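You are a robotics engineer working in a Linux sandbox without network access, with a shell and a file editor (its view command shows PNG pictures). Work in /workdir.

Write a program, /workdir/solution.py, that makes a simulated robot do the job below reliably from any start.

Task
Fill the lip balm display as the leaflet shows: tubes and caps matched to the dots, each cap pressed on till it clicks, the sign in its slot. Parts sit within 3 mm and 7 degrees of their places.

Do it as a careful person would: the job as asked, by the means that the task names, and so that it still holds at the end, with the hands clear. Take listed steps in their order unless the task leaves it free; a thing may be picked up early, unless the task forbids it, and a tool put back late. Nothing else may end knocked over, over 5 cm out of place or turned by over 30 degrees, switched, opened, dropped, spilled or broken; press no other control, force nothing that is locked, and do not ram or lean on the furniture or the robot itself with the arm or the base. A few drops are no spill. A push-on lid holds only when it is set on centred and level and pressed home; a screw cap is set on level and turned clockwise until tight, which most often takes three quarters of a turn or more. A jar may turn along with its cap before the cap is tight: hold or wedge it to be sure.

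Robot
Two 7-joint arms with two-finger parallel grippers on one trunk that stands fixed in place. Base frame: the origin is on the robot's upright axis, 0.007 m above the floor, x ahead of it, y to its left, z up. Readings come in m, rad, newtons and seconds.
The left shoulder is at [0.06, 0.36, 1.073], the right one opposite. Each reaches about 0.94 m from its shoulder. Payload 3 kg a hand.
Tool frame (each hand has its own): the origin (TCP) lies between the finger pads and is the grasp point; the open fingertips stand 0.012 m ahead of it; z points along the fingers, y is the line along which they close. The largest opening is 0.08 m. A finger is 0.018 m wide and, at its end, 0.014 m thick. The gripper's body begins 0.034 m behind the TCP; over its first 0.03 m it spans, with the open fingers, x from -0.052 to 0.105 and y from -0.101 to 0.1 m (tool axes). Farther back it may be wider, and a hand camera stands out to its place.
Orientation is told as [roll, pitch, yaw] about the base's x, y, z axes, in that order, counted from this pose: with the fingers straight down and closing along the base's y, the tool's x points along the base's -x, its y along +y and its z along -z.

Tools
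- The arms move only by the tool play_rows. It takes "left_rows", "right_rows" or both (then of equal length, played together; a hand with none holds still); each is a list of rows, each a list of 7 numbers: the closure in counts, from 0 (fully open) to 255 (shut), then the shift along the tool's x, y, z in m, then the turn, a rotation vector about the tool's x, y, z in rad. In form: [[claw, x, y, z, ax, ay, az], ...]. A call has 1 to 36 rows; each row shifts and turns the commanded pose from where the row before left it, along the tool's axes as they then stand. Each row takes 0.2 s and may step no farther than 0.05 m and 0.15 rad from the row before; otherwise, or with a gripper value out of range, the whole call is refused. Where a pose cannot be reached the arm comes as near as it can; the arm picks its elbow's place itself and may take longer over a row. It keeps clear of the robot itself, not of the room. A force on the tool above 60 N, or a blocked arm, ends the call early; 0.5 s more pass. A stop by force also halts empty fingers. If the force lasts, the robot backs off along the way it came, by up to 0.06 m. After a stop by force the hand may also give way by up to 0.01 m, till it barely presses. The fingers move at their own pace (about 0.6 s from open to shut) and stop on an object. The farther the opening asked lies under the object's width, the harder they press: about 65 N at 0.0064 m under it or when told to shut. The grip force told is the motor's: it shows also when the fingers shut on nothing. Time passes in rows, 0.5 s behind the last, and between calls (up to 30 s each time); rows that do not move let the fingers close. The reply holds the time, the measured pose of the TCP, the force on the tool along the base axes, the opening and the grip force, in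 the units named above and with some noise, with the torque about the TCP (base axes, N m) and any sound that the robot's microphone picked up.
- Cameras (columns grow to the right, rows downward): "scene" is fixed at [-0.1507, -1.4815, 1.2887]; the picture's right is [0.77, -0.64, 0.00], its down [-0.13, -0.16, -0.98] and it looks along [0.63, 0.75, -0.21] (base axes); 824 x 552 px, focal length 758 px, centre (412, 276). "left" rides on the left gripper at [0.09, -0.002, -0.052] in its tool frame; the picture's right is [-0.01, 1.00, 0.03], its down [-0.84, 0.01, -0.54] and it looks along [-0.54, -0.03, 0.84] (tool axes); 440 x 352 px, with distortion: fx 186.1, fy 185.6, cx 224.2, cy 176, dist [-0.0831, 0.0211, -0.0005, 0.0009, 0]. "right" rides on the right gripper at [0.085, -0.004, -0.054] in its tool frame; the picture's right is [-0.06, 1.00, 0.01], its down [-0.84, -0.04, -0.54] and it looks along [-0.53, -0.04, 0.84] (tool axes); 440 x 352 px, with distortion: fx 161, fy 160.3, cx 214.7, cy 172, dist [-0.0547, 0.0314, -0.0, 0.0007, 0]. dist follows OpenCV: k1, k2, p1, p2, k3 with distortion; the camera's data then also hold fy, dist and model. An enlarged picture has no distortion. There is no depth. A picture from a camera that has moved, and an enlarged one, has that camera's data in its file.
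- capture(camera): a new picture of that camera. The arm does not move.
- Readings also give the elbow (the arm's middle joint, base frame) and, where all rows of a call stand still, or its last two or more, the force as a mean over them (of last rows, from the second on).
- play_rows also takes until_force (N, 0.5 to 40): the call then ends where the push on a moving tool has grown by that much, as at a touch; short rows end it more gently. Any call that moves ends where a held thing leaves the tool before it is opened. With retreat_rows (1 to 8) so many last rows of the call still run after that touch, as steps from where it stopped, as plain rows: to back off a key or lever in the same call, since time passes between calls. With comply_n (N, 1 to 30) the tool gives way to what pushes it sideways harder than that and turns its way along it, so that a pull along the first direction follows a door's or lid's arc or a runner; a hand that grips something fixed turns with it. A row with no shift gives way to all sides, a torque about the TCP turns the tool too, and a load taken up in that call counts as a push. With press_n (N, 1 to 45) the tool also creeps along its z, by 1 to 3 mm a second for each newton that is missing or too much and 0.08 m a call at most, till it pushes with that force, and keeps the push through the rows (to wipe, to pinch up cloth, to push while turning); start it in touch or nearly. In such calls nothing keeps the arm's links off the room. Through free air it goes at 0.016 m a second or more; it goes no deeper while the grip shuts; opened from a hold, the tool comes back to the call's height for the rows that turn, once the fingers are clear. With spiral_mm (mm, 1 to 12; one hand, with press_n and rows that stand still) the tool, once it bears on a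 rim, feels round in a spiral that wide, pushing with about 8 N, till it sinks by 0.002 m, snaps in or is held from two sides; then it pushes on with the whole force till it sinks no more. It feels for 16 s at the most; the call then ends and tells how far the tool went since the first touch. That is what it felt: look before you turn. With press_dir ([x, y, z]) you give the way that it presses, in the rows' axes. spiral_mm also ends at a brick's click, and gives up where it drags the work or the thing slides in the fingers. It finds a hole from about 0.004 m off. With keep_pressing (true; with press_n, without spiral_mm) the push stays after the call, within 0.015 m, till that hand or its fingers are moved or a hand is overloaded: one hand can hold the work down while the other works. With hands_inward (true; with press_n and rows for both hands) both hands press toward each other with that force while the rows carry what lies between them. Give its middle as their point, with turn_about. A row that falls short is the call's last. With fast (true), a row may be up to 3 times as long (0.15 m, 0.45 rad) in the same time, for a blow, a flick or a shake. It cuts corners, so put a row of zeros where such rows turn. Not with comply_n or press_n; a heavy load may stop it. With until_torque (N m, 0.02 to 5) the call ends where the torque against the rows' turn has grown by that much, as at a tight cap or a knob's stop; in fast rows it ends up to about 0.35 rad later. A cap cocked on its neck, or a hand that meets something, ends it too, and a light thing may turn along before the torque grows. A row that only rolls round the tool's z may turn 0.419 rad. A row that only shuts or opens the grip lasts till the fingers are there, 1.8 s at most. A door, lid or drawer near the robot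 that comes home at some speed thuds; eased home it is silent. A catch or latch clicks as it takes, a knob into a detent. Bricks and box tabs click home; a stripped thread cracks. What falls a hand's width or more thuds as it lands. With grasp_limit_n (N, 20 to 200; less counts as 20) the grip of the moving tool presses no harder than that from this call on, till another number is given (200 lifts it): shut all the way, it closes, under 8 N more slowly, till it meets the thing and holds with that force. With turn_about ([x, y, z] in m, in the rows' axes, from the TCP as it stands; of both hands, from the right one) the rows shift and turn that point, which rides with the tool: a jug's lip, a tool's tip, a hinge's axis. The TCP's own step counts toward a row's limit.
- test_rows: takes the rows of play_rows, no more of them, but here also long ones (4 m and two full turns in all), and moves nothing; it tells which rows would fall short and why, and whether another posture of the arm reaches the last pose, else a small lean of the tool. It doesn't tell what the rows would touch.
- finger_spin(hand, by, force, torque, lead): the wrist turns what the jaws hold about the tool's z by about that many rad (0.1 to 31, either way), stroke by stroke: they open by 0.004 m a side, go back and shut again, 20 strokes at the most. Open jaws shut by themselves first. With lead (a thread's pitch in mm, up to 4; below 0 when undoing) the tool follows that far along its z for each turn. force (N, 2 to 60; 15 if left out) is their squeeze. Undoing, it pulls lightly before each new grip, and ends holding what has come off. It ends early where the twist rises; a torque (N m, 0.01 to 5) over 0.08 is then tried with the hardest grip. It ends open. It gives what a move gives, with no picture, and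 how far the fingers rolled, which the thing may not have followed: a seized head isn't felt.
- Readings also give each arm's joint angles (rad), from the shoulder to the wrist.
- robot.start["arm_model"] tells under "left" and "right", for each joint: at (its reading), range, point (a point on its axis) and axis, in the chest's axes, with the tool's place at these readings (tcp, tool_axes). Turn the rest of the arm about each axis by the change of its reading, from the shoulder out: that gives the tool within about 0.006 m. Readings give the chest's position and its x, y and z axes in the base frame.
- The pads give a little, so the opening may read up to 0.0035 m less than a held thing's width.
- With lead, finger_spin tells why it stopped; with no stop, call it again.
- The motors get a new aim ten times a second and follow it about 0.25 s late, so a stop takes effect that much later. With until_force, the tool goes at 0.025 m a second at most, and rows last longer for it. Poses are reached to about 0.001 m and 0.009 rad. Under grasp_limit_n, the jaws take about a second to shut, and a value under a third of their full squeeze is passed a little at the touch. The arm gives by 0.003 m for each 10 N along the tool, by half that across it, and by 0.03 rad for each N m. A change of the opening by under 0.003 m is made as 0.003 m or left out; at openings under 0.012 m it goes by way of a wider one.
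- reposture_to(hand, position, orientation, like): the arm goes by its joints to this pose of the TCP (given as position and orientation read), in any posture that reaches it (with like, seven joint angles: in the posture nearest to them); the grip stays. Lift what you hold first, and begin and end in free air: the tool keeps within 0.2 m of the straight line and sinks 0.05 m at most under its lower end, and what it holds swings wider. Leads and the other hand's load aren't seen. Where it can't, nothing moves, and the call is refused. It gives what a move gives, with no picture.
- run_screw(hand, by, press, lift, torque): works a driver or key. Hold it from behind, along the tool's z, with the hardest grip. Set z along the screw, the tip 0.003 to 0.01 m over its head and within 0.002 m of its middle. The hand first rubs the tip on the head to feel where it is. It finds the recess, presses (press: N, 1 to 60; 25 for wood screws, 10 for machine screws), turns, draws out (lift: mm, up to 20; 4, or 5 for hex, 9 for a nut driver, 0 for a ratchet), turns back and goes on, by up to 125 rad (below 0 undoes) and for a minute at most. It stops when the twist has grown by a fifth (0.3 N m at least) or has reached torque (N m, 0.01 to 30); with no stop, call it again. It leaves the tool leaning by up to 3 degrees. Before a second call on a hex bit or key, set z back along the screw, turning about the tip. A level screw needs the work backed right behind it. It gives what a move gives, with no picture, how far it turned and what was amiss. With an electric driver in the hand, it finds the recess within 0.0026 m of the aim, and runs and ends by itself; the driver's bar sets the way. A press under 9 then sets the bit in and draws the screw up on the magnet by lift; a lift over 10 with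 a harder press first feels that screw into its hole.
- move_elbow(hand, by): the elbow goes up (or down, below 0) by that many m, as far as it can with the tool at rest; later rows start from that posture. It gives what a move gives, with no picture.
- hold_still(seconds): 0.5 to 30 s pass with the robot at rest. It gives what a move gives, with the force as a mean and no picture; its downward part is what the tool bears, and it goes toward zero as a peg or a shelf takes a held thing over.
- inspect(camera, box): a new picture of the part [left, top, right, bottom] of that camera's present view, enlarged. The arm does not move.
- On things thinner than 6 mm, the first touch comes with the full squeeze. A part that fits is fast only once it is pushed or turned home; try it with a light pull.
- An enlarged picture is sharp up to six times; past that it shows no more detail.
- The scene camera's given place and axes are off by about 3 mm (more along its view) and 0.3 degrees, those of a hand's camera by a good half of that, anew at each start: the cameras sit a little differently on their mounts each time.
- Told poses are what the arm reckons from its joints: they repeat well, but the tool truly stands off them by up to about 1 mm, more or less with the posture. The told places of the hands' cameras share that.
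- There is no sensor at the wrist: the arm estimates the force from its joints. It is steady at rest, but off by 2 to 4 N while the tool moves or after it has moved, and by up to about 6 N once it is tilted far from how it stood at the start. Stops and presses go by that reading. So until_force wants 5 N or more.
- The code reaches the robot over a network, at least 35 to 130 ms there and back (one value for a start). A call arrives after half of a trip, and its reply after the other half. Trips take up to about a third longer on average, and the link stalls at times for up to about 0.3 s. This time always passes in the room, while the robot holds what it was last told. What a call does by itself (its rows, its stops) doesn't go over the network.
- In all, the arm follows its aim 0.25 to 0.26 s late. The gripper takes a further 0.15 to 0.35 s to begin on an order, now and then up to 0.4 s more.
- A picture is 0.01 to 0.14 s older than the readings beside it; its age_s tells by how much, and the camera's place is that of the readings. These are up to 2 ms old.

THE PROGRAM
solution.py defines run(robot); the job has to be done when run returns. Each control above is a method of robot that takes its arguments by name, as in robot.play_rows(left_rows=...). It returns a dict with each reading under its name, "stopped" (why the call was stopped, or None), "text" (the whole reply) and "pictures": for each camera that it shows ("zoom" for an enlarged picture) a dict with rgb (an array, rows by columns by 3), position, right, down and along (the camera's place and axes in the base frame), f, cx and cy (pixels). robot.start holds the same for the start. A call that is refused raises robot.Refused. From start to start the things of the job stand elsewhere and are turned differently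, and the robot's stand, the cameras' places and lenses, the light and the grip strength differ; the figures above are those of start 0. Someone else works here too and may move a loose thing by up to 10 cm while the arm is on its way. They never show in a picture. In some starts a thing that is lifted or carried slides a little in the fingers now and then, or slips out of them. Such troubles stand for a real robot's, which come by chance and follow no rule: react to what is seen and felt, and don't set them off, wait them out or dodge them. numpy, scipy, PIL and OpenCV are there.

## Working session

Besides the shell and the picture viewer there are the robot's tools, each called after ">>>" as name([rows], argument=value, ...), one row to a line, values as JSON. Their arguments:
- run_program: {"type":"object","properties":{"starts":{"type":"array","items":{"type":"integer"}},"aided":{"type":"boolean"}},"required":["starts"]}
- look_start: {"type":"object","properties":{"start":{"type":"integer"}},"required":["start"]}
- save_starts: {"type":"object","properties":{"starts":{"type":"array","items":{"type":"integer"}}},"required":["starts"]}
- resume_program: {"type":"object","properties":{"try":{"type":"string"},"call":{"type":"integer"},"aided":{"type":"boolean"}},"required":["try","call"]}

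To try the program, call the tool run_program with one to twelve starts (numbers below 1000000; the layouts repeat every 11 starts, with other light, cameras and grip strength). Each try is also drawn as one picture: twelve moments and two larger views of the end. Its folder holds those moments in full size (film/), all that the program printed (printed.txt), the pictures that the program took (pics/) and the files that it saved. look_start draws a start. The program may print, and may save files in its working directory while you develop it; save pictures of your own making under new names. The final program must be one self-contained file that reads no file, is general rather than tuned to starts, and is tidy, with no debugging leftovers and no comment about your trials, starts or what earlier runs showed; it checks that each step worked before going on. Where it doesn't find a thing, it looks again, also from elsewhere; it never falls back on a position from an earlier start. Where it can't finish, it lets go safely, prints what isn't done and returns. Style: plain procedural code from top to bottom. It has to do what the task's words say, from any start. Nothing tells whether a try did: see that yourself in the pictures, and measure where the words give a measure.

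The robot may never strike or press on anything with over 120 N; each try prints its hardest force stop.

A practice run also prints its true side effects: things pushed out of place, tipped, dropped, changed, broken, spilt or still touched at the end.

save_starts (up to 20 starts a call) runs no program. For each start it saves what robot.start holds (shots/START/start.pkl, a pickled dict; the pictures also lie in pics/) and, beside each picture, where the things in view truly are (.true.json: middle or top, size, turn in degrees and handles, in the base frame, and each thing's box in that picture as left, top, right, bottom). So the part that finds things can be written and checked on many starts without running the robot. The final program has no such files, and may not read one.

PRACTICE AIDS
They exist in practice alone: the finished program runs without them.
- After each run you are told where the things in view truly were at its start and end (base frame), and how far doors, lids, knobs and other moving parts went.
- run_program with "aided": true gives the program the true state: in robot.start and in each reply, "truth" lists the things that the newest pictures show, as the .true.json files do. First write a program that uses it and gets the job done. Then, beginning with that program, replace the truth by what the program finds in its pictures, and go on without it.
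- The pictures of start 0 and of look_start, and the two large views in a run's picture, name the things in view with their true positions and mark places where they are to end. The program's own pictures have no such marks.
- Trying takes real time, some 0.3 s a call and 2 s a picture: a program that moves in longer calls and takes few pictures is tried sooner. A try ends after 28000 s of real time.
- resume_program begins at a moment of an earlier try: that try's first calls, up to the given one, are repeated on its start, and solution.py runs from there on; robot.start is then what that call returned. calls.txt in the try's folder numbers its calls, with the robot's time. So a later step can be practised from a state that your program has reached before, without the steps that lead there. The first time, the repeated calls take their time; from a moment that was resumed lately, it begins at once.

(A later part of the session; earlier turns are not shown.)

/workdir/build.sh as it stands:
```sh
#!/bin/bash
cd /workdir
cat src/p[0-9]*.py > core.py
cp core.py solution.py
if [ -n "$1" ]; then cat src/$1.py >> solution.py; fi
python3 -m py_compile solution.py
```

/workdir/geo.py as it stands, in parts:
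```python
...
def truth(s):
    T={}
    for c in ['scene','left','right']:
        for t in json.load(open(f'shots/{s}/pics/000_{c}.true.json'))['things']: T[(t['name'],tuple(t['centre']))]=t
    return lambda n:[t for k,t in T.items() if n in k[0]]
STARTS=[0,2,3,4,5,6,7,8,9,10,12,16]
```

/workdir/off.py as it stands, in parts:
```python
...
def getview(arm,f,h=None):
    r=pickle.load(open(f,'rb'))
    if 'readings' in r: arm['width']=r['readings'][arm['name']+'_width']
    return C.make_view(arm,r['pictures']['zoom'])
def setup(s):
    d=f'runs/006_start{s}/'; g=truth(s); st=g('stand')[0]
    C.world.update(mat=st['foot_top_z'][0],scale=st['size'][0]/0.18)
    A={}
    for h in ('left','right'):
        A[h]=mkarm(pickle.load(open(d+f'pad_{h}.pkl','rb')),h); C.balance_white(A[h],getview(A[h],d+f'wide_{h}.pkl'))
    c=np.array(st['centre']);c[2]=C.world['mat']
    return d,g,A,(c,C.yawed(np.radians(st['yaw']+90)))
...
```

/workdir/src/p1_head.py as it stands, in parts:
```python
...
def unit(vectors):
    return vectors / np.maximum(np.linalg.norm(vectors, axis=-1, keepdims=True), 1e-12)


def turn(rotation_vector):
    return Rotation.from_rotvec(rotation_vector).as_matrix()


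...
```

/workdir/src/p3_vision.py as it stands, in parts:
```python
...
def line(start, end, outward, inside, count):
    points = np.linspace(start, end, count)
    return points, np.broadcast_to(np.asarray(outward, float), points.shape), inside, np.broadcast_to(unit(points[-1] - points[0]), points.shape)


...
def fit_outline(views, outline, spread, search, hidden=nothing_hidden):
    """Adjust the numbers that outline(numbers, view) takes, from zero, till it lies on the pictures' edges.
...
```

```bash
cd /workdir && cat src/p3_vision.py && cat off.py && cat t_pad.py && cat lib0.py && cat geo.py
```

```text
# ---------------------------------------------------------------- pictures

def make_view(arm, picture):
    """A picture with its corrected camera, the tool's pose at that moment and its colour maps."""
    axes = np.array([picture["right"], picture["down"], picture["along"]], float).T
    left, _, right = np.linalg.svd(axes)
    axes = left @ right
    tool_r = axes @ arm["camera_axes"].T
    tool_p = np.array(picture["position"], float) - tool_r @ arm["camera_place"]
    view = {"eye": tool_p + tool_r @ (arm["camera_place"] + arm["camera_shift"]), "axes": axes,
            "f": float(picture["f"]), "centre": np.array([picture["cx"], picture["cy"]], float),
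            "tool": (tool_p, tool_r), "width": arm["width"], "maps": {}}
    view["rgb"] = cv2.GaussianBlur(picture["rgb"].astype(np.float32), (0, 0), 0.8) / np.float32(arm["white"])
    view["hsv"] = cv2.cvtColor(view["rgb"], cv2.COLOR_RGB2HSV)
    return view


def project(view, points):
    local = (points - view["eye"]) @ view["axes"]
    return view["centre"] + view["f"] * local[..., :2] / np.maximum(local[..., 2:], 0.005)


def rays(view, pixels):
    flat = (np.asarray(pixels, float) - view["centre"]) / view["f"]
    return np.concatenate([flat, np.ones_like(flat[..., :1])], axis=-1) @ view["axes"].T


def on_level(view, pixels, height):
    ray = rays(view, pixels)
    return view["eye"] + ray * ((height - view["eye"][2]) / np.minimum(ray[..., 2:], -0.01))


def pixels_per_metre(view, point):
    return view["f"] / max((point - view["eye"]) @ view["axes"][:, 2], 0.01)


def in_picture(view, pixels, margin=0):
    height, width = view["rgb"].shape[:2]
    return np.all((pixels >= margin) & (pixels <= np.array([width, height]) - 1 - margin), axis=-1)


def sample(image, pixels):
    pixels = np.float32(pixels)
    return cv2.remap(image, pixels[..., 0], pixels[..., 1], cv2.INTER_LINEAR, borderMode=cv2.BORDER_REPLICATE)


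def colour_map(view, colour):
    """How well each pixel matches one of the kit's colours, from 0 to 1."""
    if colour not in view["maps"]:
        hue, half_width, least, most = COLOURS[colour]
        h, s, v = cv2.split(view["hsv"])
        off = np.abs((h - hue + 180) % 360 - 180)
        match = np.clip((half_width - off) / 6 + 0.5, 0, 1) * np.clip((s - least) / 0.14 + 0.5, 0, 1)
        view["maps"][colour] = match * np.clip((most - s) / 0.06 + 0.5, 0, 1) * np.clip((v - 12) / 12, 0, 1)
    return view["maps"][colour]


def colour_mask(view, colour):
    """The pixels of a colour, leaving out broad areas such as a wooden top of a similar shade."""
    if (colour, "mask") not in view["maps"]:
        mask = colour_map(view, colour) > 0.5
        if colour in ("orange", "yellow"):
            span = int(0.04 * view["f"] / max(view["eye"][2] - world["mat"], 0.1)) | 1
            saturation = view["hsv"][..., 1]
            broad = cv2.morphologyEx(cv2.medianBlur(saturation, 5), cv2.MORPH_OPEN, np.ones((span, span), np.uint8))
            mask &= saturation > broad + 0.1
        view["maps"][colour, "mask"] = cv2.morphologyEx(np.uint8(mask), cv2.MORPH_OPEN, np.ones((2, 2), np.uint8))
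    return view["maps"][colour, "mask"]


def blobs(view, colour, least=6):
    """The connected patches of a colour, each as an array of pixels."""
    count, labels, stats, _ = cv2.connectedComponentsWithStats(colour_mask(view, colour))
    biggest = sorted(range(1, count), key=lambda i: -stats[i, cv2.CC_STAT_AREA])[:25]
    return [np.argwhere(labels == i)[:, ::-1].astype(float) for i in biggest if stats[i, cv2.CC_STAT_AREA] >= least]


def balance_white(arm, view):
    """Take the pale mat, which fills most of the work area, as the camera's white."""
    height, width = view["rgb"].shape[:2]
    spots = on_level(view, np.dstack(np.meshgrid(np.arange(width), np.arange(height))), world["mat"])
    pixels = view["rgb"][(np.abs(spots[..., 0] - 0.76) < 0.1) & (np.abs(spots[..., 1]) < 0.3)]
    palest = pixels.min(axis=1)
    white = np.median(pixels[palest >= np.median(palest)], axis=0) * arm["white"]
    arm["white"] = white / white.mean()


# ---------------------------------------------------------------- fitting outlines to edges
# An outline is a list of strokes (points, outward directions, what lies inside).  Inside is a
# colour's name, "dark", "light" or "any".

def line(start, end, outward, inside, count):
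    points = np.linspace(start, end, count)
    return points, np.broadcast_to(np.asarray(outward, float), points.shape), inside, np.broadcast_to(unit(points[-1] - points[0]), points.shape)


def arc(centre, a, b, radius, angles, inside, outward=None):
    spokes = np.cos(angles)[:, None] * a + np.sin(angles)[:, None] * b
    along = -np.sin(angles)[:, None] * a + np.cos(angles)[:, None] * b
    return centre + radius * spokes, spokes if outward is None else np.broadcast_to(outward, spokes.shape), inside, along


def find_edges(view, pixels, normals, inside, reach):
    """Along each normal, the offset in pixels of the best edge of the wanted kind, and whether there is one."""
    steps = np.arange(-np.ceil(reach) - 3, np.ceil(reach) + 3.1, 0.5)
    track = pixels[:, None] + steps[:, None] * normals[:, None]
    side = normals[:, None, ::-1] * [1.2, -1.2]
    strip = (sample(view["rgb"], track) + sample(view["rgb"], track + side) + sample(view["rgb"], track - side)) / 3
    change = strip[:, 8:-4] - strip[:, 4:-8]
    strength = np.linalg.norm(change, axis=2)
    if inside in COLOURS:
        match = sample(colour_map(view, inside), track)
        fitting = np.clip(match[:, :-12] - match[:, 12:], 0, 1)
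    elif inside == "any":
        fitting = np.ones_like(strength)
    else:
        fitting = (change.sum(axis=2) > 0) == (inside == "dark")
    offsets = steps[6:-6]
    peak = np.zeros_like(strength, bool)
    peak[:, 1:-1] = (strength[:, 1:-1] >= strength[:, :-2]) & (strength[:, 1:-1] > strength[:, 2:])
    contrast = strength / (strip[:, 6:-6].mean(axis=2) + 40)
    score = peak * fitting * np.minimum(contrast, 0.5) * (contrast > 0.045) * np.exp(-0.7 * (offsets / reach) ** 2)
    best = np.clip(score.argmax(axis=1), 1, len(offsets) - 2)
    rows = np.arange(len(best))
    before, at, after = strength[rows, best - 1], strength[rows, best], strength[rows, best + 1]
    fine = np.clip((after - before) / np.maximum(2 * (2 * at - before - after), 1e-6), -1, 1)
    return offsets[best] + 0.5 * fine, score[rows, best] > 0.015


def match_outline(view, strokes, reach, hidden):
    """For the outline's points: the normals, the edges' places, which are in sight and which have an edge."""
    points, outward, along = (np.concatenate([stroke[i] for stroke in strokes]) for i in (0, 1, 3))
    insides = np.concatenate([[stroke[2]] * len(stroke[0]) for stroke in strokes])
    pixels = project(view, points)
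    normals = unit(project(view, points + 1e-4 * along) - pixels)[:, ::-1] * [1, -1]
    normals *= np.where(np.sum(normals * (project(view, points + 1e-4 * outward) - pixels), axis=1) < 0, -1, 1)[:, None]
    in_sight = in_picture(view, pixels, 4) & ~hidden(view, points)
    offsets, found = np.zeros(len(points)), np.zeros(len(points), bool)
    for inside in set(insides[in_sight]):
        chosen = in_sight & (insides == inside)
        offsets[chosen], found[chosen] = find_edges(view, pixels[chosen], normals[chosen], inside, reach)
    return normals, pixels + offsets[:, None] * normals, in_sight, found


def nothing_hidden(view, points):
    return np.zeros(len(points), bool)


def fit_outline(views, outline, spread, search, hidden=nothing_hidden):
    """Adjust the numbers that outline(numbers, view) takes, from zero, till it lies on the pictures' edges.

    spread says how far each number is expected to be off, search how far (m) to look for edges at first.
    Returns the numbers, the share of the visible outline that lies on an edge, and that many points.
    """
    spread = np.asarray(spread, float)
    free = np.flatnonzero(spread > 0)
    numbers = np.zeros(len(spread))

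    def pixels_of(values, view):
        return project(view, np.concatenate([stroke[0] for stroke in outline(values, view)]))

    for narrowing in (1.0, 0.7, 0.45, 0.25, 0.1, 0.0):
        misses, slopes, widths, visible = [], [], [], 0
        for view in views:
            strokes = outline(numbers, view)
            reach = float(np.clip(search * narrowing * pixels_per_metre(view, strokes[0][0][0]), 3, 45))
            normals, edges, in_sight, found = match_outline(view, strokes, reach, hidden)
            now = pixels_of(numbers, view)
            moved = [pixels_of(numbers + 0.01 * spread * (np.arange(len(spread)) == i), view) for i in free]
            slopes.append(np.array([100 * np.sum(normals * (then - now), axis=1) for then in moved]).T[found])
            misses.append(np.sum(normals * (edges - now), axis=1)[found])
            widths.append(np.full(found.sum(), reach))
            visible += in_sight.sum()
        miss, slope, width = np.concatenate(misses), np.concatenate(slopes), np.concatenate(widths)
        step = np.zeros(len(free))
        for tightening in (0.6, 0.4, 0.25, 0.15, 0.1):
            tolerance = np.maximum(width * tightening, 0.7)
            weight = 1 / (1 + ((miss - slope @ step) / tolerance) ** 2) ** 2 / np.maximum(tolerance, 1.0) ** 2
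            step = np.linalg.solve((slope.T * weight) @ slope + np.eye(len(free)),
                                   (slope.T * weight) @ miss - numbers[free] / spread[free])
        numbers[free] += step * spread[free]
    good = int(np.sum(np.abs(miss - slope @ step) < 1.3))
    return numbers, good / max(visible, 1), good


def fit_pose(views, outline, pose, shift, tilt, spin, search, hidden=nothing_hidden, pivot=(0, 0, 0)):
    """Refine a thing's pose.  shift is the expected error along the base axes; tilt and spin those of its turn."""
    centre = placed(pose, pivot)

    def adjusted(numbers):
        change = turn(pose[1] @ numbers[3:6])
        return centre + numbers[:3] + change @ (pose[0] - centre), change @ pose[1]

    spread = [*np.broadcast_to(shift, 3), *np.broadcast_to(tilt, 2), spin]
    numbers, share, count = fit_outline(views, lambda n, view: outline(adjusted(n), view), spread, search, hidden)
    return adjusted(numbers), share, count


# ---------------------------------------------------------------- the shapes' outlines

def pad_outline(tool, width):
    """The pads' edges as the hand's own camera sees them."""
    strokes = []
    for side in (-1, 1):
        inner, outer = side * (width / 2 + 1.5 * MM), side * (width / 2 + PAD_THICKNESS)
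        x = PAD_HALF_WIDTH
        strokes += [line([x, outer, PAD_BACK + MM], [x, outer, PAD_TIP - 5 * MM], [0, side, 0], "dark", 10),
                    line([-x, inner, PAD_BACK], [-x, outer - side * MM, PAD_BACK], [-1, 0, -1], "dark", 8),
                    line([x - 0.4 * MM, inner, PAD_TIP - 1.5 * MM], [x - 0.4 * MM, outer - side * MM, PAD_TIP - 1.5 * MM], [0, 0, 1], "dark", 8)]
    return [(tool[0] + p @ tool[1].T, out @ tool[1].T, inside, along @ tool[1].T) for p, out, inside, along in strokes]


def stand_outline(pose, view):
    x, y, z = pose[1].T
    round_about = np.linspace(0, 2 * np.pi, 16, endpoint=False)
    strokes = []
    for colour, hole in HOLES.items():
        strokes.append(arc(placed(pose, np.subtract(hole, (DOT_AHEAD, 0, 0))), x, y, size(DOT_RADIUS), round_about, colour))
        strokes.append(arc(placed(pose, hole), x, y, size(HOLE_RADIUS), round_about, "dark"))
    return strokes


def round_outline(pose, view, radius, low, high, inside, ends=(True, True), chamfer=0.0, count=14):
    """The silhouette of a cylinder that runs from low to high along the pose's z."""
    axis = pose[1][:, 2]
    to_eye = view["eye"] - pose[0]
    facing = to_eye - axis * (to_eye @ axis)
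    a, b = unit(facing), np.cross(axis, unit(facing))
    grazing = np.arccos(min(size(radius) / max(np.linalg.norm(facing), 1e-6), 1.0))
    strokes = []
    for side in (-1, 1):
        spoke = np.cos(grazing) * a + side * np.sin(grazing) * b
        foot = pose[0] + size(radius) * spoke
        strokes.append(line(foot + axis * size(low + 1), foot + axis * size(high - chamfer - 1), spoke, inside, count))
    for wanted, level, way in ((ends[0], low, -1), (ends[1], high, 1)):
        if wanted:
            face_shows = way * (to_eye @ axis - size(level)) > 0
            cut = chamfer if way > 0 else 0.0
            rim = (level, radius - cut)
            if cut and abs(to_eye @ axis - size(level)) > np.linalg.norm(facing):
                rim = (level - cut, radius)
            angles = np.linspace(-1.0, 1.0, 11) + np.pi * face_shows
            strokes.append(arc(pose[0] + axis * size(rim[0]), a, b, size(rim[1]), angles, inside, way * axis))
    return strokes


def part_outline(kind, colour):
    """The outline function of a tube (z from its foot to its neck) or a cap (z from its mouth to its top)."""
    def cap(pose, view):
        return round_outline(pose, view, CAP_RADIUS, 0, CAP_LENGTH, colour, chamfer=CAP_CHAMFER, count=8)

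    def tube(pose, view):
        axis = pose[1][:, 2]
        a = unit(np.cross(np.cross(axis, view["eye"] - pose[0]), axis))
        collar = arc(placed(pose, (0, 0, TUBE_BODY)), a, np.cross(axis, a), size(NECK_RADIUS), np.linspace(-0.9, 0.9, 11), colour, axis)
        return (round_outline(pose, view, TUBE_RADIUS, 0, TUBE_BODY, colour, (True, False)) + [collar]
                + round_outline(pose, view, NECK_RADIUS, TUBE_BODY + 2, TUBE_LENGTH, "any", (False, True), NECK_CHAMFER, 5))

    return cap if kind == "cap" else tube


def sign_outline(pose, view):
    """The sign (x through it, y along it, z up from its lower edge): the green stripe and the side edges."""
    x, y, z = pose[1].T
    face = np.sign((view["eye"] - pose[0]) @ x) * SIGN_THICKNESS / 2
    half, top, low = SIGN_HALF_LENGTH, SIGN_HEIGHT, SIGN_HEIGHT - SIGN_STRIPE
    strokes = [line(placed(pose, (face, 2 - half, top)), placed(pose, (face, half - 2, top)), z, "green", 24),
               line(placed(pose, (face, 2 - half, low)), placed(pose, (face, half - 2, low)), -z, "green", 24)]
    for side in (-1, 1):
        strokes.append(line(placed(pose, (face, side * half, low + 1.5)), placed(pose, (face, side * half, top - 1.5)), side * y, "green", 6))
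        strokes.append(line(placed(pose, (face, side * half, 14)), placed(pose, (face, side * half, low - 2)), side * y, "any", 14))
    return strokes

import pickle,numpy as np,cv2,core as C
from geo import truth,STARTS,hcat
def mkarm(r,h):
    m=r['mount']; l,_,rr=np.linalg.svd(m['R'])
    return dict(name=h,camera_axes=l@rr,camera_place=m['t'],camera_shift=np.zeros(3),white=np.ones(3),width=0.08)
def getview(arm,f,h=None):
    r=pickle.load(open(f,'rb'))
    if 'readings' in r: arm['width']=r['readings'][arm['name']+'_width']
    return C.make_view(arm,r['pictures']['zoom'])
def setup(s):
    d=f'runs/006_start{s}/'; g=truth(s); st=g('stand')[0]
    C.world.update(mat=st['foot_top_z'][0],scale=st['size'][0]/0.18)
    A={}
    for h in ('left','right'):
        A[h]=mkarm(pickle.load(open(d+f'pad_{h}.pkl','rb')),h); C.balance_white(A[h],getview(A[h],d+f'wide_{h}.pkl'))
    c=np.array(st['centre']);c[2]=C.world['mat']
    return d,g,A,(c,C.yawed(np.radians(st['yaw']+90)))
def draw(view,strokes,z=2,hidden=None,crop=False,edges=True):
    im=np.clip(255*(view['rgb']/255)**0.75,0,255).astype(np.uint8)[:,:,::-1]
    im=cv2.resize(im,None,fx=z,fy=z,interpolation=cv2.INTER_CUBIC)
    if strokes:
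        n,e,vis,found=C.match_outline(view,strokes,3,hidden or C.nothing_hidden)
        px=C.project(view,np.concatenate([s[0] for s in strokes]))
        for p,q,v,f in zip(px,e,vis,found):
            if not np.all(np.abs(p)<5000): continue
            ok=f and np.linalg.norm(p-q)<1.3
            cv2.circle(im,tuple(np.round(((p+0.5)*z-0.5)*4).astype(int).tolist()),4,(0,255,0) if ok else (0,0,255) if v else (255,128,0),-1,cv2.LINE_AA,2)
        if crop:
            lo=np.maximum((px.min(0)-12)*z,0).astype(int);hi=((px.max(0)+12)*z).astype(int); im=im[lo[1]:hi[1],lo[0]:hi[0]]
    return im[::-1,::-1].copy()
def grid(ims,cols):
    rows=[hcat(ims[i:i+cols]) for i in range(0,len(ims),cols)];W=max(r.shape[1] for r in rows)
    return np.vstack([np.pad(r,((0,3),(0,W-r.shape[1]),(0,0))) for r in rows])
from off import *
np.set_printoptions(precision=2,suppress=True,linewidth=150)
ims=[];all_=[]
for s in STARTS:
    d,g,A,st=setup(s)
    for h in A:
        v=getview(A[h],d+f'pad_{h}.pkl'); T=v['tool']
        ol=lambda n,view:C.pad_outline((T[0]+T[1]@n[:3],T[1]@C.turn(n[3:6])),v['width'])
        n,share,cnt=C.fit_outline([v],ol,[0.003]*3+[0.003]*3,0.006)
        print(s,h,n*1e3,round(share,2),A[h]['white']); all_.append(n)
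        if s in (3,6,7,16): ims.append(draw(v,ol(n,v),2,crop=True))
print(np.mean(all_,0)*1e3,np.std(all_,0)*1e3)
cv2.imwrite('v/a.png',grid(ims,2))
import numpy as np, cv2, pickle
from scipy.spatial.transform import Rotation as Rot
R0=np.diag([-1.,1.,-1.])
def ori(roll=0,pitch=0,yaw=0): return Rot.from_euler('xyz',[roll,pitch,yaw]).as_matrix()@R0
S={}
def note(r):
    S['last']=r
    return r
def pose(h):
    r=S['last']; return np.array(r[h+'_position']),ori(*r[h+'_orientation'])
def rows_to(p,R,p1,R1,claw,step=0.04,ang=0.12):
    rv=Rot.from_matrix(R.T@R1).as_rotvec()
    n=int(max(1,np.ceil(np.linalg.norm(p1-p)/step),np.ceil(np.linalg.norm(rv)/ang)))
    rows=[];Rc=R
    for i in range(n):
        d=Rc.T@((p1-p)/n); rows.append([claw,*map(float,d),*map(float,rv/n)]); Rc=Rc@Rot.from_rotvec(rv/n).as_matrix()
    return rows
def move(robot,h,p1,R1,claw=0,step=0.04,**kw):
    p,R=pose(h)
    rows=rows_to(p,R,np.array(p1,float),R1,claw,step)
    for i in range(0,len(rows),36):
        r=note(robot.play_rows(**{h+'_rows':rows[i:i+36]},**kw))
    print(h,'->',np.round(p1,4),r[h+'_position'],r[h+'_orientation'],r['stopped'],r[h+'_ft_force'],r[h+'_width'],r['clock'],list(r.get('pictures',{})))
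    return r
def keep(name,r):
    pickle.dump(r,open(name+'.pkl','wb'))
    for c,p in r['pictures'].items():
        cv2.imwrite(f'{name}_{c}.png',p['rgb'][:,:,::-1])
MOUNT={}
def init(robot):
    note(robot.start)
    for h in ('left','right'):
        c=robot.start['pictures'][h]; p,R=pose(h)
        MOUNT[h]=dict(t=R.T@(c['position']-p),R=R.T@np.array([c['right'],c['down'],c['along']]).T,K=np.array([[c['f'],0,c['cx']],[0,c.get('fy',c['f']),c['cy']],[0,0,1]]),d=np.array(c.get('dist',[0]*5),float))
def zoom(robot,h,P,half,name):
    p,R=pose(h); m=MOUNT[h]; X=(R@m['R']).T@(np.array(P)-p-R@m['t'])
    uv=cv2.projectPoints(X[None],np.zeros(3),np.zeros(3),m['K'],m['d'])[0].ravel()
    w=max(37,half/X[2]*m['K'][0,0]); w=min(w,219); hh=w*0.8
    u=np.clip(uv[0],w,440-w); v=np.clip(uv[1],hh,352-hh)
    r=robot.inspect(camera=h,box=[int(u-w),int(v-hh),int(u+w),int(v+hh)]); keep(name,r); return r
def tor(az,tilt,spin=0):
    return Rot.from_euler('z',az).as_matrix()@Rot.from_euler('y',-tilt).as_matrix()@Rot.from_euler('z',spin).as_matrix()@R0
def thing(r,n): return [t for t in r['truth'] if n in t['name']]
import pickle,numpy as np,cv2
from lib0 import ori
def load(f):
    r=pickle.load(open(f,'rb')); p=list(r['pictures'].values())[0]; p['r']=r; return p
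def Rc(p): return np.array([p['right'],p['down'],p['along']]).T
def proj(p,X):
    Y=(np.asarray(X)-p['position'])@Rc(p); return np.stack([p['cx']+p['f']*Y[...,0]/Y[...,2],p['cy']+p['f']*Y[...,1]/Y[...,2]],-1)
def ray(p,uv):
    uv=np.asarray(uv,float); d=np.stack([(uv[...,0]-p['cx'])/p['f'],(uv[...,1]-p['cy'])/p['f'],np.ones(uv.shape[:-1])],-1)@Rc(p).T; return d/np.linalg.norm(d,axis=-1,keepdims=True)
def ortho(p,O,ex,ey,xr,yr,res,grid=0.01,gam=0.6):
    xs=np.arange(xr[0],xr[1],res);ys=np.arange(yr[0],yr[1],res)
    X=np.asarray(O)+xs[None,:,None]*np.asarray(ex)+ys[:,None,None]*np.asarray(ey)
    uv=proj(p,X).astype(np.float32)
    im=cv2.remap(p['rgb'][:,:,::-1].copy(),uv[...,0],uv[...,1],cv2.INTER_CUBIC)
    im=np.clip(255*(im/255.)**gam,0,255).astype(np.uint8); o=im.copy()
    for g in np.arange(np.ceil(xr[0]/grid),xr[1]/grid):
        u=int(round((g*grid-xr[0])/res)); cv2.line(o,(u,0),(u,im.shape[0]),(0,255,0),1); cv2.putText(im,str(int(round(g*grid*1000))),(u+1,10),0,0.35,(0,0,255),1); cv2.putText(o,str(int(round(g*grid*1000))),(u+1,10),0,0.35,(0,0,255),1)
    for g in np.arange(np.ceil(yr[0]/grid),yr[1]/grid):
        v=int(round((g*grid-yr[0])/res)); cv2.line(o,(0,v),(im.shape[1],v),(0,255,0),1); cv2.putText(im,str(int(round(g*grid*1000))),(1,v-1),0,0.35,(0,0,255),1); cv2.putText(o,str(int(round(g*grid*1000))),(1,v-1),0,0.35,(0,0,255),1)
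    return cv2.addWeighted(im,0.7,o,0.3,0)
def hcat(ims):
    H=max(i.shape[0] for i in ims); return np.hstack([np.pad(i,((0,H-i.shape[0]),(0,4),(0,0))) for i in ims])
import json
def truth(s):
    T={}
    for c in ['scene','left','right']:
        for t in json.load(open(f'shots/{s}/pics/000_{c}.true.json'))['things']: T[(t['name'],tuple(t['centre']))]=t
    return lambda n:[t for k,t in T.items() if n in k[0]]
STARTS=[0,2,3,4,5,6,7,8,9,10,12,16]
```

```bash
cd /workdir && ./build.sh && python3 t_pad.py && cat reach.py && ls runs runs/006_start3 && nproc && python3 -c "
from geo import *
import json
g=truth(3)
for t in g(''): print(t)
"
```

```text
0 left [ 0.35 -0.52 -1.78  1.51  0.18 -0.81] 0.81 [1.1  1.02 0.88]
0 right [ 3.57 -0.19 -4.59 -1.27  0.22  1.06] 0.81 [1.06 1.03 0.91]
2 left [ 1.98 -0.26 -3.66 -0.12  0.15 -0.09] 0.79 [1.03 1.02 0.96]
2 right [ 2.31 -0.57  0.9   0.36  0.17 -0.01] 0.88 [1.03 1.02 0.96]
3 left [ 0.85 -0.23 -0.04 -1.95  0.18  1.32] 0.69 [1.07 1.04 0.9 ]
3 right [ 3.74 -1.01 -0.42 -1.04  0.13  0.66] 0.85 [1.12 1.03 0.85]
4 left [ 0.11 -0.05 -1.94  1.45  0.16 -0.6 ] 0.96 [1.09 1.   0.91]
4 right [ 2.7  -0.22 -2.84 -0.25  0.23  0.1 ] 0.98 [1.13 0.99 0.88]
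5 left [ 3.55  0.31 -1.89  0.76  0.12 -0.46] 0.83 [1.06 1.   0.94]
5 right [ 1.61 -1.86 -0.83 -0.09  0.18  0.26] 0.85 [1.13 0.99 0.88]
6 left [ 2.45  0.89 -1.98  1.88  0.24 -1.38] 0.77 [1.09 1.01 0.9 ]
6 right [ 4.29  0.36 -3.7   0.13  0.2   0.12] 0.88 [1.05 1.02 0.93]
7 left [ 3.01  1.37 -1.19  1.98  0.25 -1.4 ] 0.79 [1.06 1.01 0.92]
7 right [ 1.33  0.99  0.8   0.64  0.14 -0.44] 0.79 [1.06 1.01 0.93]
8 left [ 0.81  0.76  1.56  0.77  0.19 -0.6 ] 0.85 [1.04 1.06 0.91]
8 right [ 1.86 -0.83  1.01 -0.31  0.18  0.36] 0.85 [1.03 1.06 0.91]
9 left [ 2.13 -0.49 -1.19 -0.96  0.23  0.17] 0.87 [1.06 1.04 0.91]
9 right [ 2.6   0.34 -3.82 -1.17  0.17  0.28] 0.87 [1.1  1.03 0.87]
10 left [-0.96  0.27  4.58 -1.26  0.19  0.75] 0.83 [1.06 1.02 0.91]
10 right [ 0.   -1.52  1.43 -1.65  0.05  0.9 ] 0.75 [1.05 1.03 0.92]
12 left [ 2.56  0.12 -3.42 -0.14  0.14 -0.11] 0.77 [1.08 0.98 0.94]
12 right [ 0.98 -0.04 -1.   -1.74  0.01  0.91] 0.73 [1.11 0.98 0.92]
16 left [-0.54 -0.21 -0.47 -0.93 -0.01  0.38] 0.73 [1.01 1.01 0.98]
16 right [ 2.3  -0.4  -0.62 -1.34  0.1   0.74] 0.75 [1.01 1.01 0.98]
[ 1.82 -0.12 -1.05 -0.2   0.16  0.09] [1.37 0.74 2.08 1.15 0.07 0.71]
import json,pickle,numpy as np
SH={'L':np.array([0.06,0.36,1.073]),'R':np.array([0.06,-0.36,1.073])}
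def stretch(h,P,z):
    d=P-0.207*z-SH[h]; par=d@z; perp=np.linalg.norm(d-par*z)
    return np.hypot(perp-0.088,par)
def mintilt(h,P,lim=0.71):
    az=np.arctan2(*(P-SH[h])[1::-1])
    for t in range(0,60):
        z=np.array([np.sin(np.radians(t))*np.cos(az),np.sin(np.radians(t))*np.sin(az),-np.cos(np.radians(t))])
        if stretch(h,P,z)<lim: return t
    return 99
def signlean(h,P,nyaw,lim=0.712,maxlat=40):
    n=np.array([np.cos(nyaw),np.sin(nyaw),0]); u=np.array([-n[1],n[0],0])
    for t in range(0,45):
        for lat in sorted(range(-maxlat,maxlat+1,5),key=abs):
          for off in (0,-0.045,0.045):
            dn=n*np.sin(np.radians(t))+np.array([0,0,-1])*np.cos(np.radians(t))
            z=dn*np.cos(np.radians(lat))+u*np.sin(np.radians(lat))
            if stretch(h,P+u*off,z)<lim: return t,lat,off
    return 99
if __name__=='__main__':
  for s in range(11):
    T={}
    for c in ['scene','left','right']:
        for t in json.load(open(f'shots/{s}/pics/000_{c}.true.json'))['things']:
            T[(t['name'],tuple(t['centre']))]=t
    g=lambda n:[t for k,t in T.items() if n in k[0]]
    st=g('stand')[0]; z0=st['foot_top_z'][0]; a=np.radians(st['yaw']+90); n=np.array([np.cos(a),np.sin(a),0]);u=np.array([-n[1],n[0],0]);c=np.array(st['centre']);c[2]=z0
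    H=[c+n*0.005+u*y+[0,0,0.07] for y in (0.06,0.02,-0.02,-0.06)]+[c-n*0.033+u*y+[0,0,0.055] for y in (0.04,0,-0.04)]
    print(s,'holes L',[mintilt('L',p) for p in H],'R',[mintilt('R',p) for p in H])
    tb=np.array([t['centre'] for t in g('tube')]);cp=np.array([t['centre'] for t in g('cap')])
    md=lambda A:np.round(sorted(np.sort(np.linalg.norm(A[:,None]-A[None],axis=2),1)[:,1])[:3],3)
    print('   tubes L',[mintilt('L',p+[0,0,0.018]) for p in tb],md(tb),' caps R',[mintilt('R',p) for p in cp],'L',[mintilt('L',p) for p in cp],md(cp))
    sg=g('sign')[0];P=np.array(sg['centre'])+[0,0,0.033]
    print('   sign R',signlean('R',P,np.radians(sg['yaw']-90)),'L',signlean('L',P,np.radians(sg['yaw']-90)),' slot R',signlean('R',c+n*0.043+[0,0,0.115],a),'L',signlean('L',c+n*0.043+[0,0,0.115],a), 'stand yaw',st['yaw']+90,'sign yaw',sg['yaw']-90)
runs:
002_start1
003_start1
004_start10
005_start1
006_start0
006_start10
006_start12
006_start16
006_start2
006_start3
006_start4
006_start5
006_start6
006_start7
006_start8
006_start9

runs/006_start3:
calls.txt
caps_a.pkl
caps_a_zoom.png
caps_b.pkl
caps_b_zoom.png
film
film.png
pad_left.pkl
pad_left_zoom.png
pad_right.pkl
pad_right_zoom.png
pics
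printed.txt
sign.pkl
sign_zoom.png
solution.py
stand_left.pkl
stand_left_zoom.png
stand_right.pkl
stand_right_zoom.png
tubes_a.pkl
tubes_a_zoom.png
tubes_b.pkl
tubes_b_zoom.png
wide_left.pkl
wide_left_zoom.png
wide_right.pkl
wide_right_zoom.png
2
{'name': 'lip balm display stand', 'centre': [0.766, 0.146, 0.768], 'size': [0.166, 0.111, 0.054], 'yaw': -104.0, 'tilt': 0, 'foot_top_z': [0.741, 0.795], 'box': [278, 175, 350, 229]}
{'name': 'open lip balm tube', 'centre': [0.812, 0.296, 0.77], 'size': [0.015, 0.015, 0.059], 'yaw': -9.0, 'tilt': 0, 'foot_top_z': [0.741, 0.8], 'box': [345, 210, 359, 227]}
{'name': 'open lip balm tube', 'centre': [0.797, 0.347, 0.77], 'size': [0.015, 0.015, 0.059], 'yaw': -14.0, 'tilt': 0, 'foot_top_z': [0.741, 0.8], 'box': [362, 206, 378, 225]}
{'name': 'open lip balm tube', 'centre': [0.758, 0.278, 0.77], 'size': [0.015, 0.015, 0.059], 'yaw': -57.0, 'tilt': 0, 'foot_top_z': [0.741, 0.8], 'box': [349, 197, 365, 214]}
{'name': 'open lip balm tube', 'centre': [0.796, 0.375, 0.77], 'size': [0.015, 0.015, 0.059], 'yaw': 63.0, 'tilt': 0, 'foot_top_z': [0.741, 0.8], 'box': [370, 209, 386, 224]}
{'name': 'open lip balm tube', 'centre': [0.716, 0.385, 0.77], 'size': [0.015, 0.015, 0.059], 'yaw': -31.0, 'tilt': 0, 'foot_top_z': [0.741, 0.8], 'box': [388, 189, 410, 206]}
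{'name': 'open lip balm tube', 'centre': [0.73, 0.328, 0.77], 'size': [0.015, 0.015, 0.059], 'yaw': 132.0, 'tilt': 0, 'foot_top_z': [0.741, 0.8], 'box': [368, 191, 388, 209]}
{'name': 'open lip balm tube', 'centre': [0.793, 0.423, 0.77], 'size': [0.015, 0.015, 0.059], 'yaw': -102.0, 'tilt': 0, 'foot_top_z': [0.741, 0.8], 'box': [383, 209, 401, 225]}
{'name': 'header sign', 'centre': [0.866, -0.101, 0.781], 'size': [0.129, 0.002, 0.081], 'yaw': 105.0, 'tilt': 0, 'foot_top_z': [0.741, 0.822], 'box': [202, 211, 248, 238]}
{'name': 'lip balm cap', 'centre': [0.749, -0.086, 0.75], 'size': [0.015, 0.015, 0.018], 'yaw': -110.0, 'tilt': 0, 'foot_top_z': [0.741, 0.759], 'box': [233, 183, 239, 192]}
{'name': 'lip balm cap', 'centre': [0.838, -0.078, 0.75], 'size': [0.015, 0.015, 0.018], 'yaw': 151.0, 'tilt': 0, 'foot_top_z': [0.741, 0.759], 'box': [231, 206, 236, 214]}
{'name': 'lip balm cap', 'centre': [0.827, -0.112, 0.75], 'size': [0.015, 0.015, 0.018], 'yaw': -169.0, 'tilt': 0, 'foot_top_z': [0.741, 0.759], 'box': [220, 203, 226, 210]}
{'name': 'lip balm cap', 'centre': [0.825, -0.033, 0.75], 'size': [0.015, 0.015, 0.018], 'yaw': -74.0, 'tilt': 0, 'foot_top_z': [0.741, 0.759], 'box': [246, 204, 252, 212]}
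{'name': 'lip balm cap', 'centre': [0.755, -0.155, 0.75], 'size': [0.015, 0.015, 0.018], 'yaw': 165.0, 'tilt': 0, 'foot_top_z': [0.741, 0.759], 'box': [207, 182, 213, 191]}
{'name': 'lip balm cap', 'centre': [0.83, -0.15, 0.75], 'size': [0.015, 0.015, 0.018], 'yaw': 38.0, 'tilt': 0, 'foot_top_z': [0.741, 0.759], 'box': [207, 203, 212, 210]}
{'name': 'lip balm cap', 'centre': [0.742, -0.056, 0.75], 'size': [0.015, 0.015, 0.018], 'yaw': 103.0, 'tilt': 0, 'foot_top_z': [0.741, 0.759], 'box': [244, 182, 251, 191]}
```

View /workdir/start0/pics/000_scene.png

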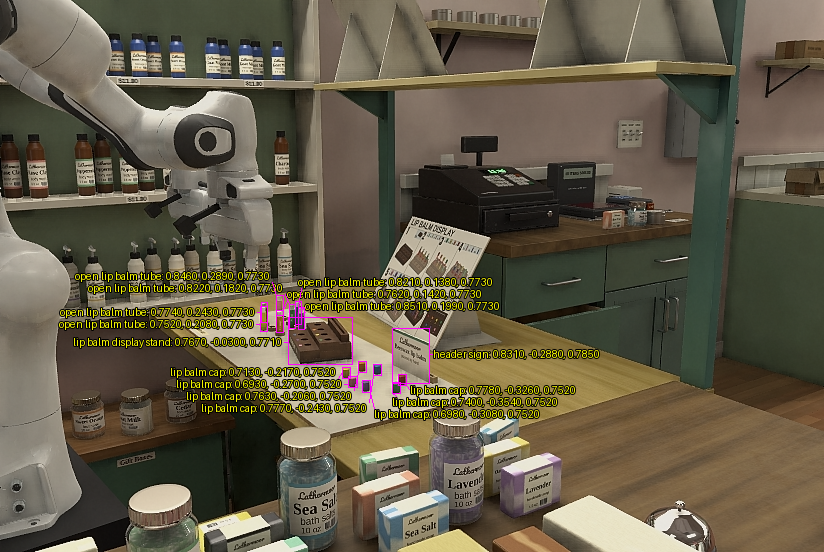

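View /workdir/v/a.png

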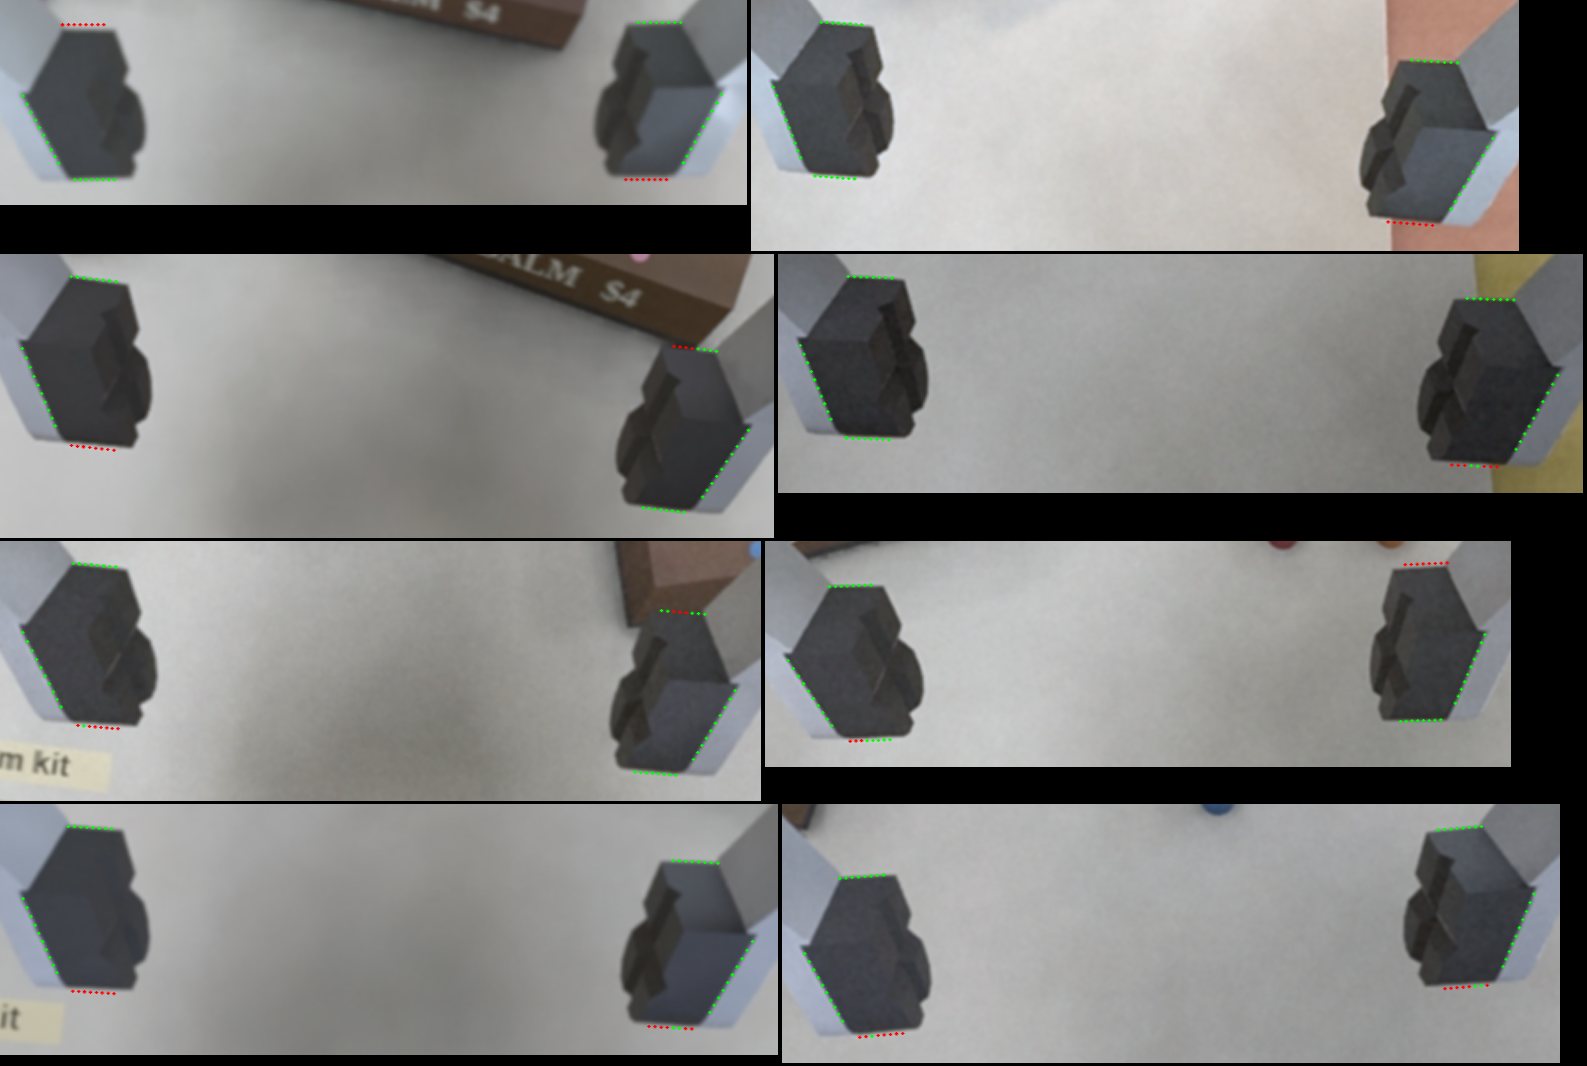

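```bash
cd /workdir && cat > t_pad.py <<'EOF'
from off import *
np.set_printoptions(precision=2,suppress=True,linewidth=150)
MM=1e-3
def pad(tool,width,c):
    strokes=[]
    for side in (-1,1):
        inner,outer=side*(width/2+1.5*MM),side*(width/2+c[0])
        x=c[1]
        strokes+=[C.line([x,outer,-4.2*MM],[x,outer,7.2*MM],[0,side,0],'dark',10),
                  C.line([-x,inner,c[2]],[-x,outer-side*MM,c[2]],[-1,0,-1],'dark',8),
                  C.line([x,inner,c[3]],[x,outer-side*MM,c[3]],[0,0,1],'dark',8)]
    return [(tool[0]+p@tool[1].T,o@tool[1].T,i,a@tool[1].T) for p,o,i,a in strokes]
V=[]
for s in STARTS:
    d,g,A,st=setup(s)
    for h in A: V.append((s,h,getview(A[h],d+f'pad_{h}.pkl')))
c=np.array([9.0,8.7,-5.2,10.2])*MM
for it in range(5):
    all_=[]
    for s,h,v in V:
        T=v['tool']
        ol=lambda n,view:pad((T[0]+T[1]@n[:3],T[1]@C.turn(n[4:7])),v['width'],c+[0,0,n[3]/2,-n[3]/2])
        n,share,cnt=C.fit_outline([v],ol,[0.004]*3+[0.002]+[0.003]*3,0.006)
        los=C.unit(T[1].T@(T[0]-v['eye']))
        all_.append([*n[:4],n[:3]@los,n[:3]@np.cross([0,1,0],los),share/1e3,*n[4:]])
    a=np.array(all_)*1e3; print(c*1e3,'mean',a.mean(0),'sd',a.std(0))
    m=a.mean(0)*1e-3
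    c+=[-m[4]*0.049/0.104,0,m[3]/2,-m[3]/2]
print(a)
EOF
python3 t_pad.py
```

```text
[ 9.   8.7 -5.2 10.2] mean [ 1.84 -0.12 -1.15  0.37 -2.16 -0.08  0.99 -0.1  -0.04  0.15] sd [1.37 0.75 2.1  0.09 2.02 1.49 0.02 1.29 0.04 0.73]
[10.02  8.7  -5.01 10.01] mean [ 0.21 -0.12 -0.14 -0.45 -0.25 -0.02  0.99 -0.09 -0.05  0.14] sd [1.37 0.77 2.14 0.08 2.04 1.52 0.02 1.25 0.04 0.72]
[10.13  8.7  -5.24 10.24] mean [ 0.03 -0.12 -0.02 -0.05 -0.03 -0.01  0.99 -0.1  -0.05  0.14] sd [1.37 0.78 2.14 0.08 2.04 1.52 0.02 1.24 0.04 0.72]
[10.15  8.7  -5.27 10.27] mean [ 0.01 -0.12 -0.01 -0.01 -0.   -0.01  0.99 -0.09 -0.04  0.14] sd [1.37 0.78 2.14 0.08 2.04 1.52 0.02 1.25 0.04 0.71]
[10.15  8.7  -5.27 10.27] mean [ 0.01 -0.12 -0.01  0.   -0.   -0.01  0.99 -0.1  -0.04  0.14] sd [1.37 0.78 2.14 0.08 2.04 1.52 0.02 1.24 0.04 0.72]
[[-1.56 -0.49 -0.78 -0.06  0.97 -1.45  1.    1.26 -0.   -0.22]
 [ 1.86 -0.13 -3.47 -0.01 -3.42 -1.95  0.98  0.64 -0.03 -0.75]
 [ 0.21 -0.25 -2.78 -0.05 -1.52 -2.34  1.   -0.32 -0.04  0.51]
 [ 0.44 -0.62  1.88 -0.03  0.51  1.87  1.    0.67 -0.02 -0.52]
 [-0.9  -0.28  1.22  0.18  1.4   0.58  1.    1.93 -0.04 -0.7 ]
 [ 1.87 -0.96  0.64 -0.06 -1.35  1.48  1.   -0.55 -0.11 -0.12]
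 [-1.76 -0.12 -0.9  -0.08  1.07 -1.66  1.    1.48 -0.1  -0.6 ]
 [ 0.87 -0.11 -1.87 -0.16 -1.66 -1.23  1.   -0.14 -0.08 -0.08]
 [ 1.67  0.28 -0.91 -0.03 -1.91  0.01  1.    0.47 -0.04  0.14]
 [-0.27 -1.83  0.16 -0.08  0.25  0.02  1.    0.19 -0.06 -0.24]
 [ 0.69  0.92 -0.88  0.02 -1.06 -0.39  0.92  0.18 -0.06  0.19]
 [ 2.45  0.34 -2.66 -0.08 -3.47 -1.04  1.    0.59 -0.02 -0.58]
 [ 1.3   1.54 -0.16  0.05 -1.13  0.52  0.92  0.37  0.   -0.02]
 [-0.39  1.19  2.04  0.05  1.47  1.54  1.   -2.25 -0.03  1.42]
 [-1.09  0.86  2.65 -0.06  2.3   1.74  1.    0.68  0.01 -0.14]
 [ 0.01 -0.84  2.06 -0.04  0.99  1.8   1.    0.18 -0.05 -0.38]
 [ 0.4  -0.61 -0.18 -0.06 -0.4   0.04  1.   -1.8  -0.04  1.38]
 [ 0.68  0.41 -2.79 -0.01 -1.95 -2.1   1.   -2.06 -0.08  0.95]
 [-2.71  0.16  5.92  0.14  5.33  3.73  1.    2.37 -0.01 -1.15]
 [-1.8  -1.64  2.4   0.19  2.86  1.07  1.   -1.79 -0.02  1.1 ]
 [ 0.8   0.09 -2.54  0.01 -1.97 -1.79  1.   -0.51  0.01  0.77]
 [-0.72 -0.04 -0.09  0.07  0.57 -0.45  1.   -1.53 -0.13  0.58]
 [-2.38 -0.16  0.5   0.05  2.29 -0.81  1.   -1.16 -0.11  1.08]
 [ 0.47 -0.49  0.39  0.05 -0.19  0.58  1.   -1.32 -0.02  0.83]]
```

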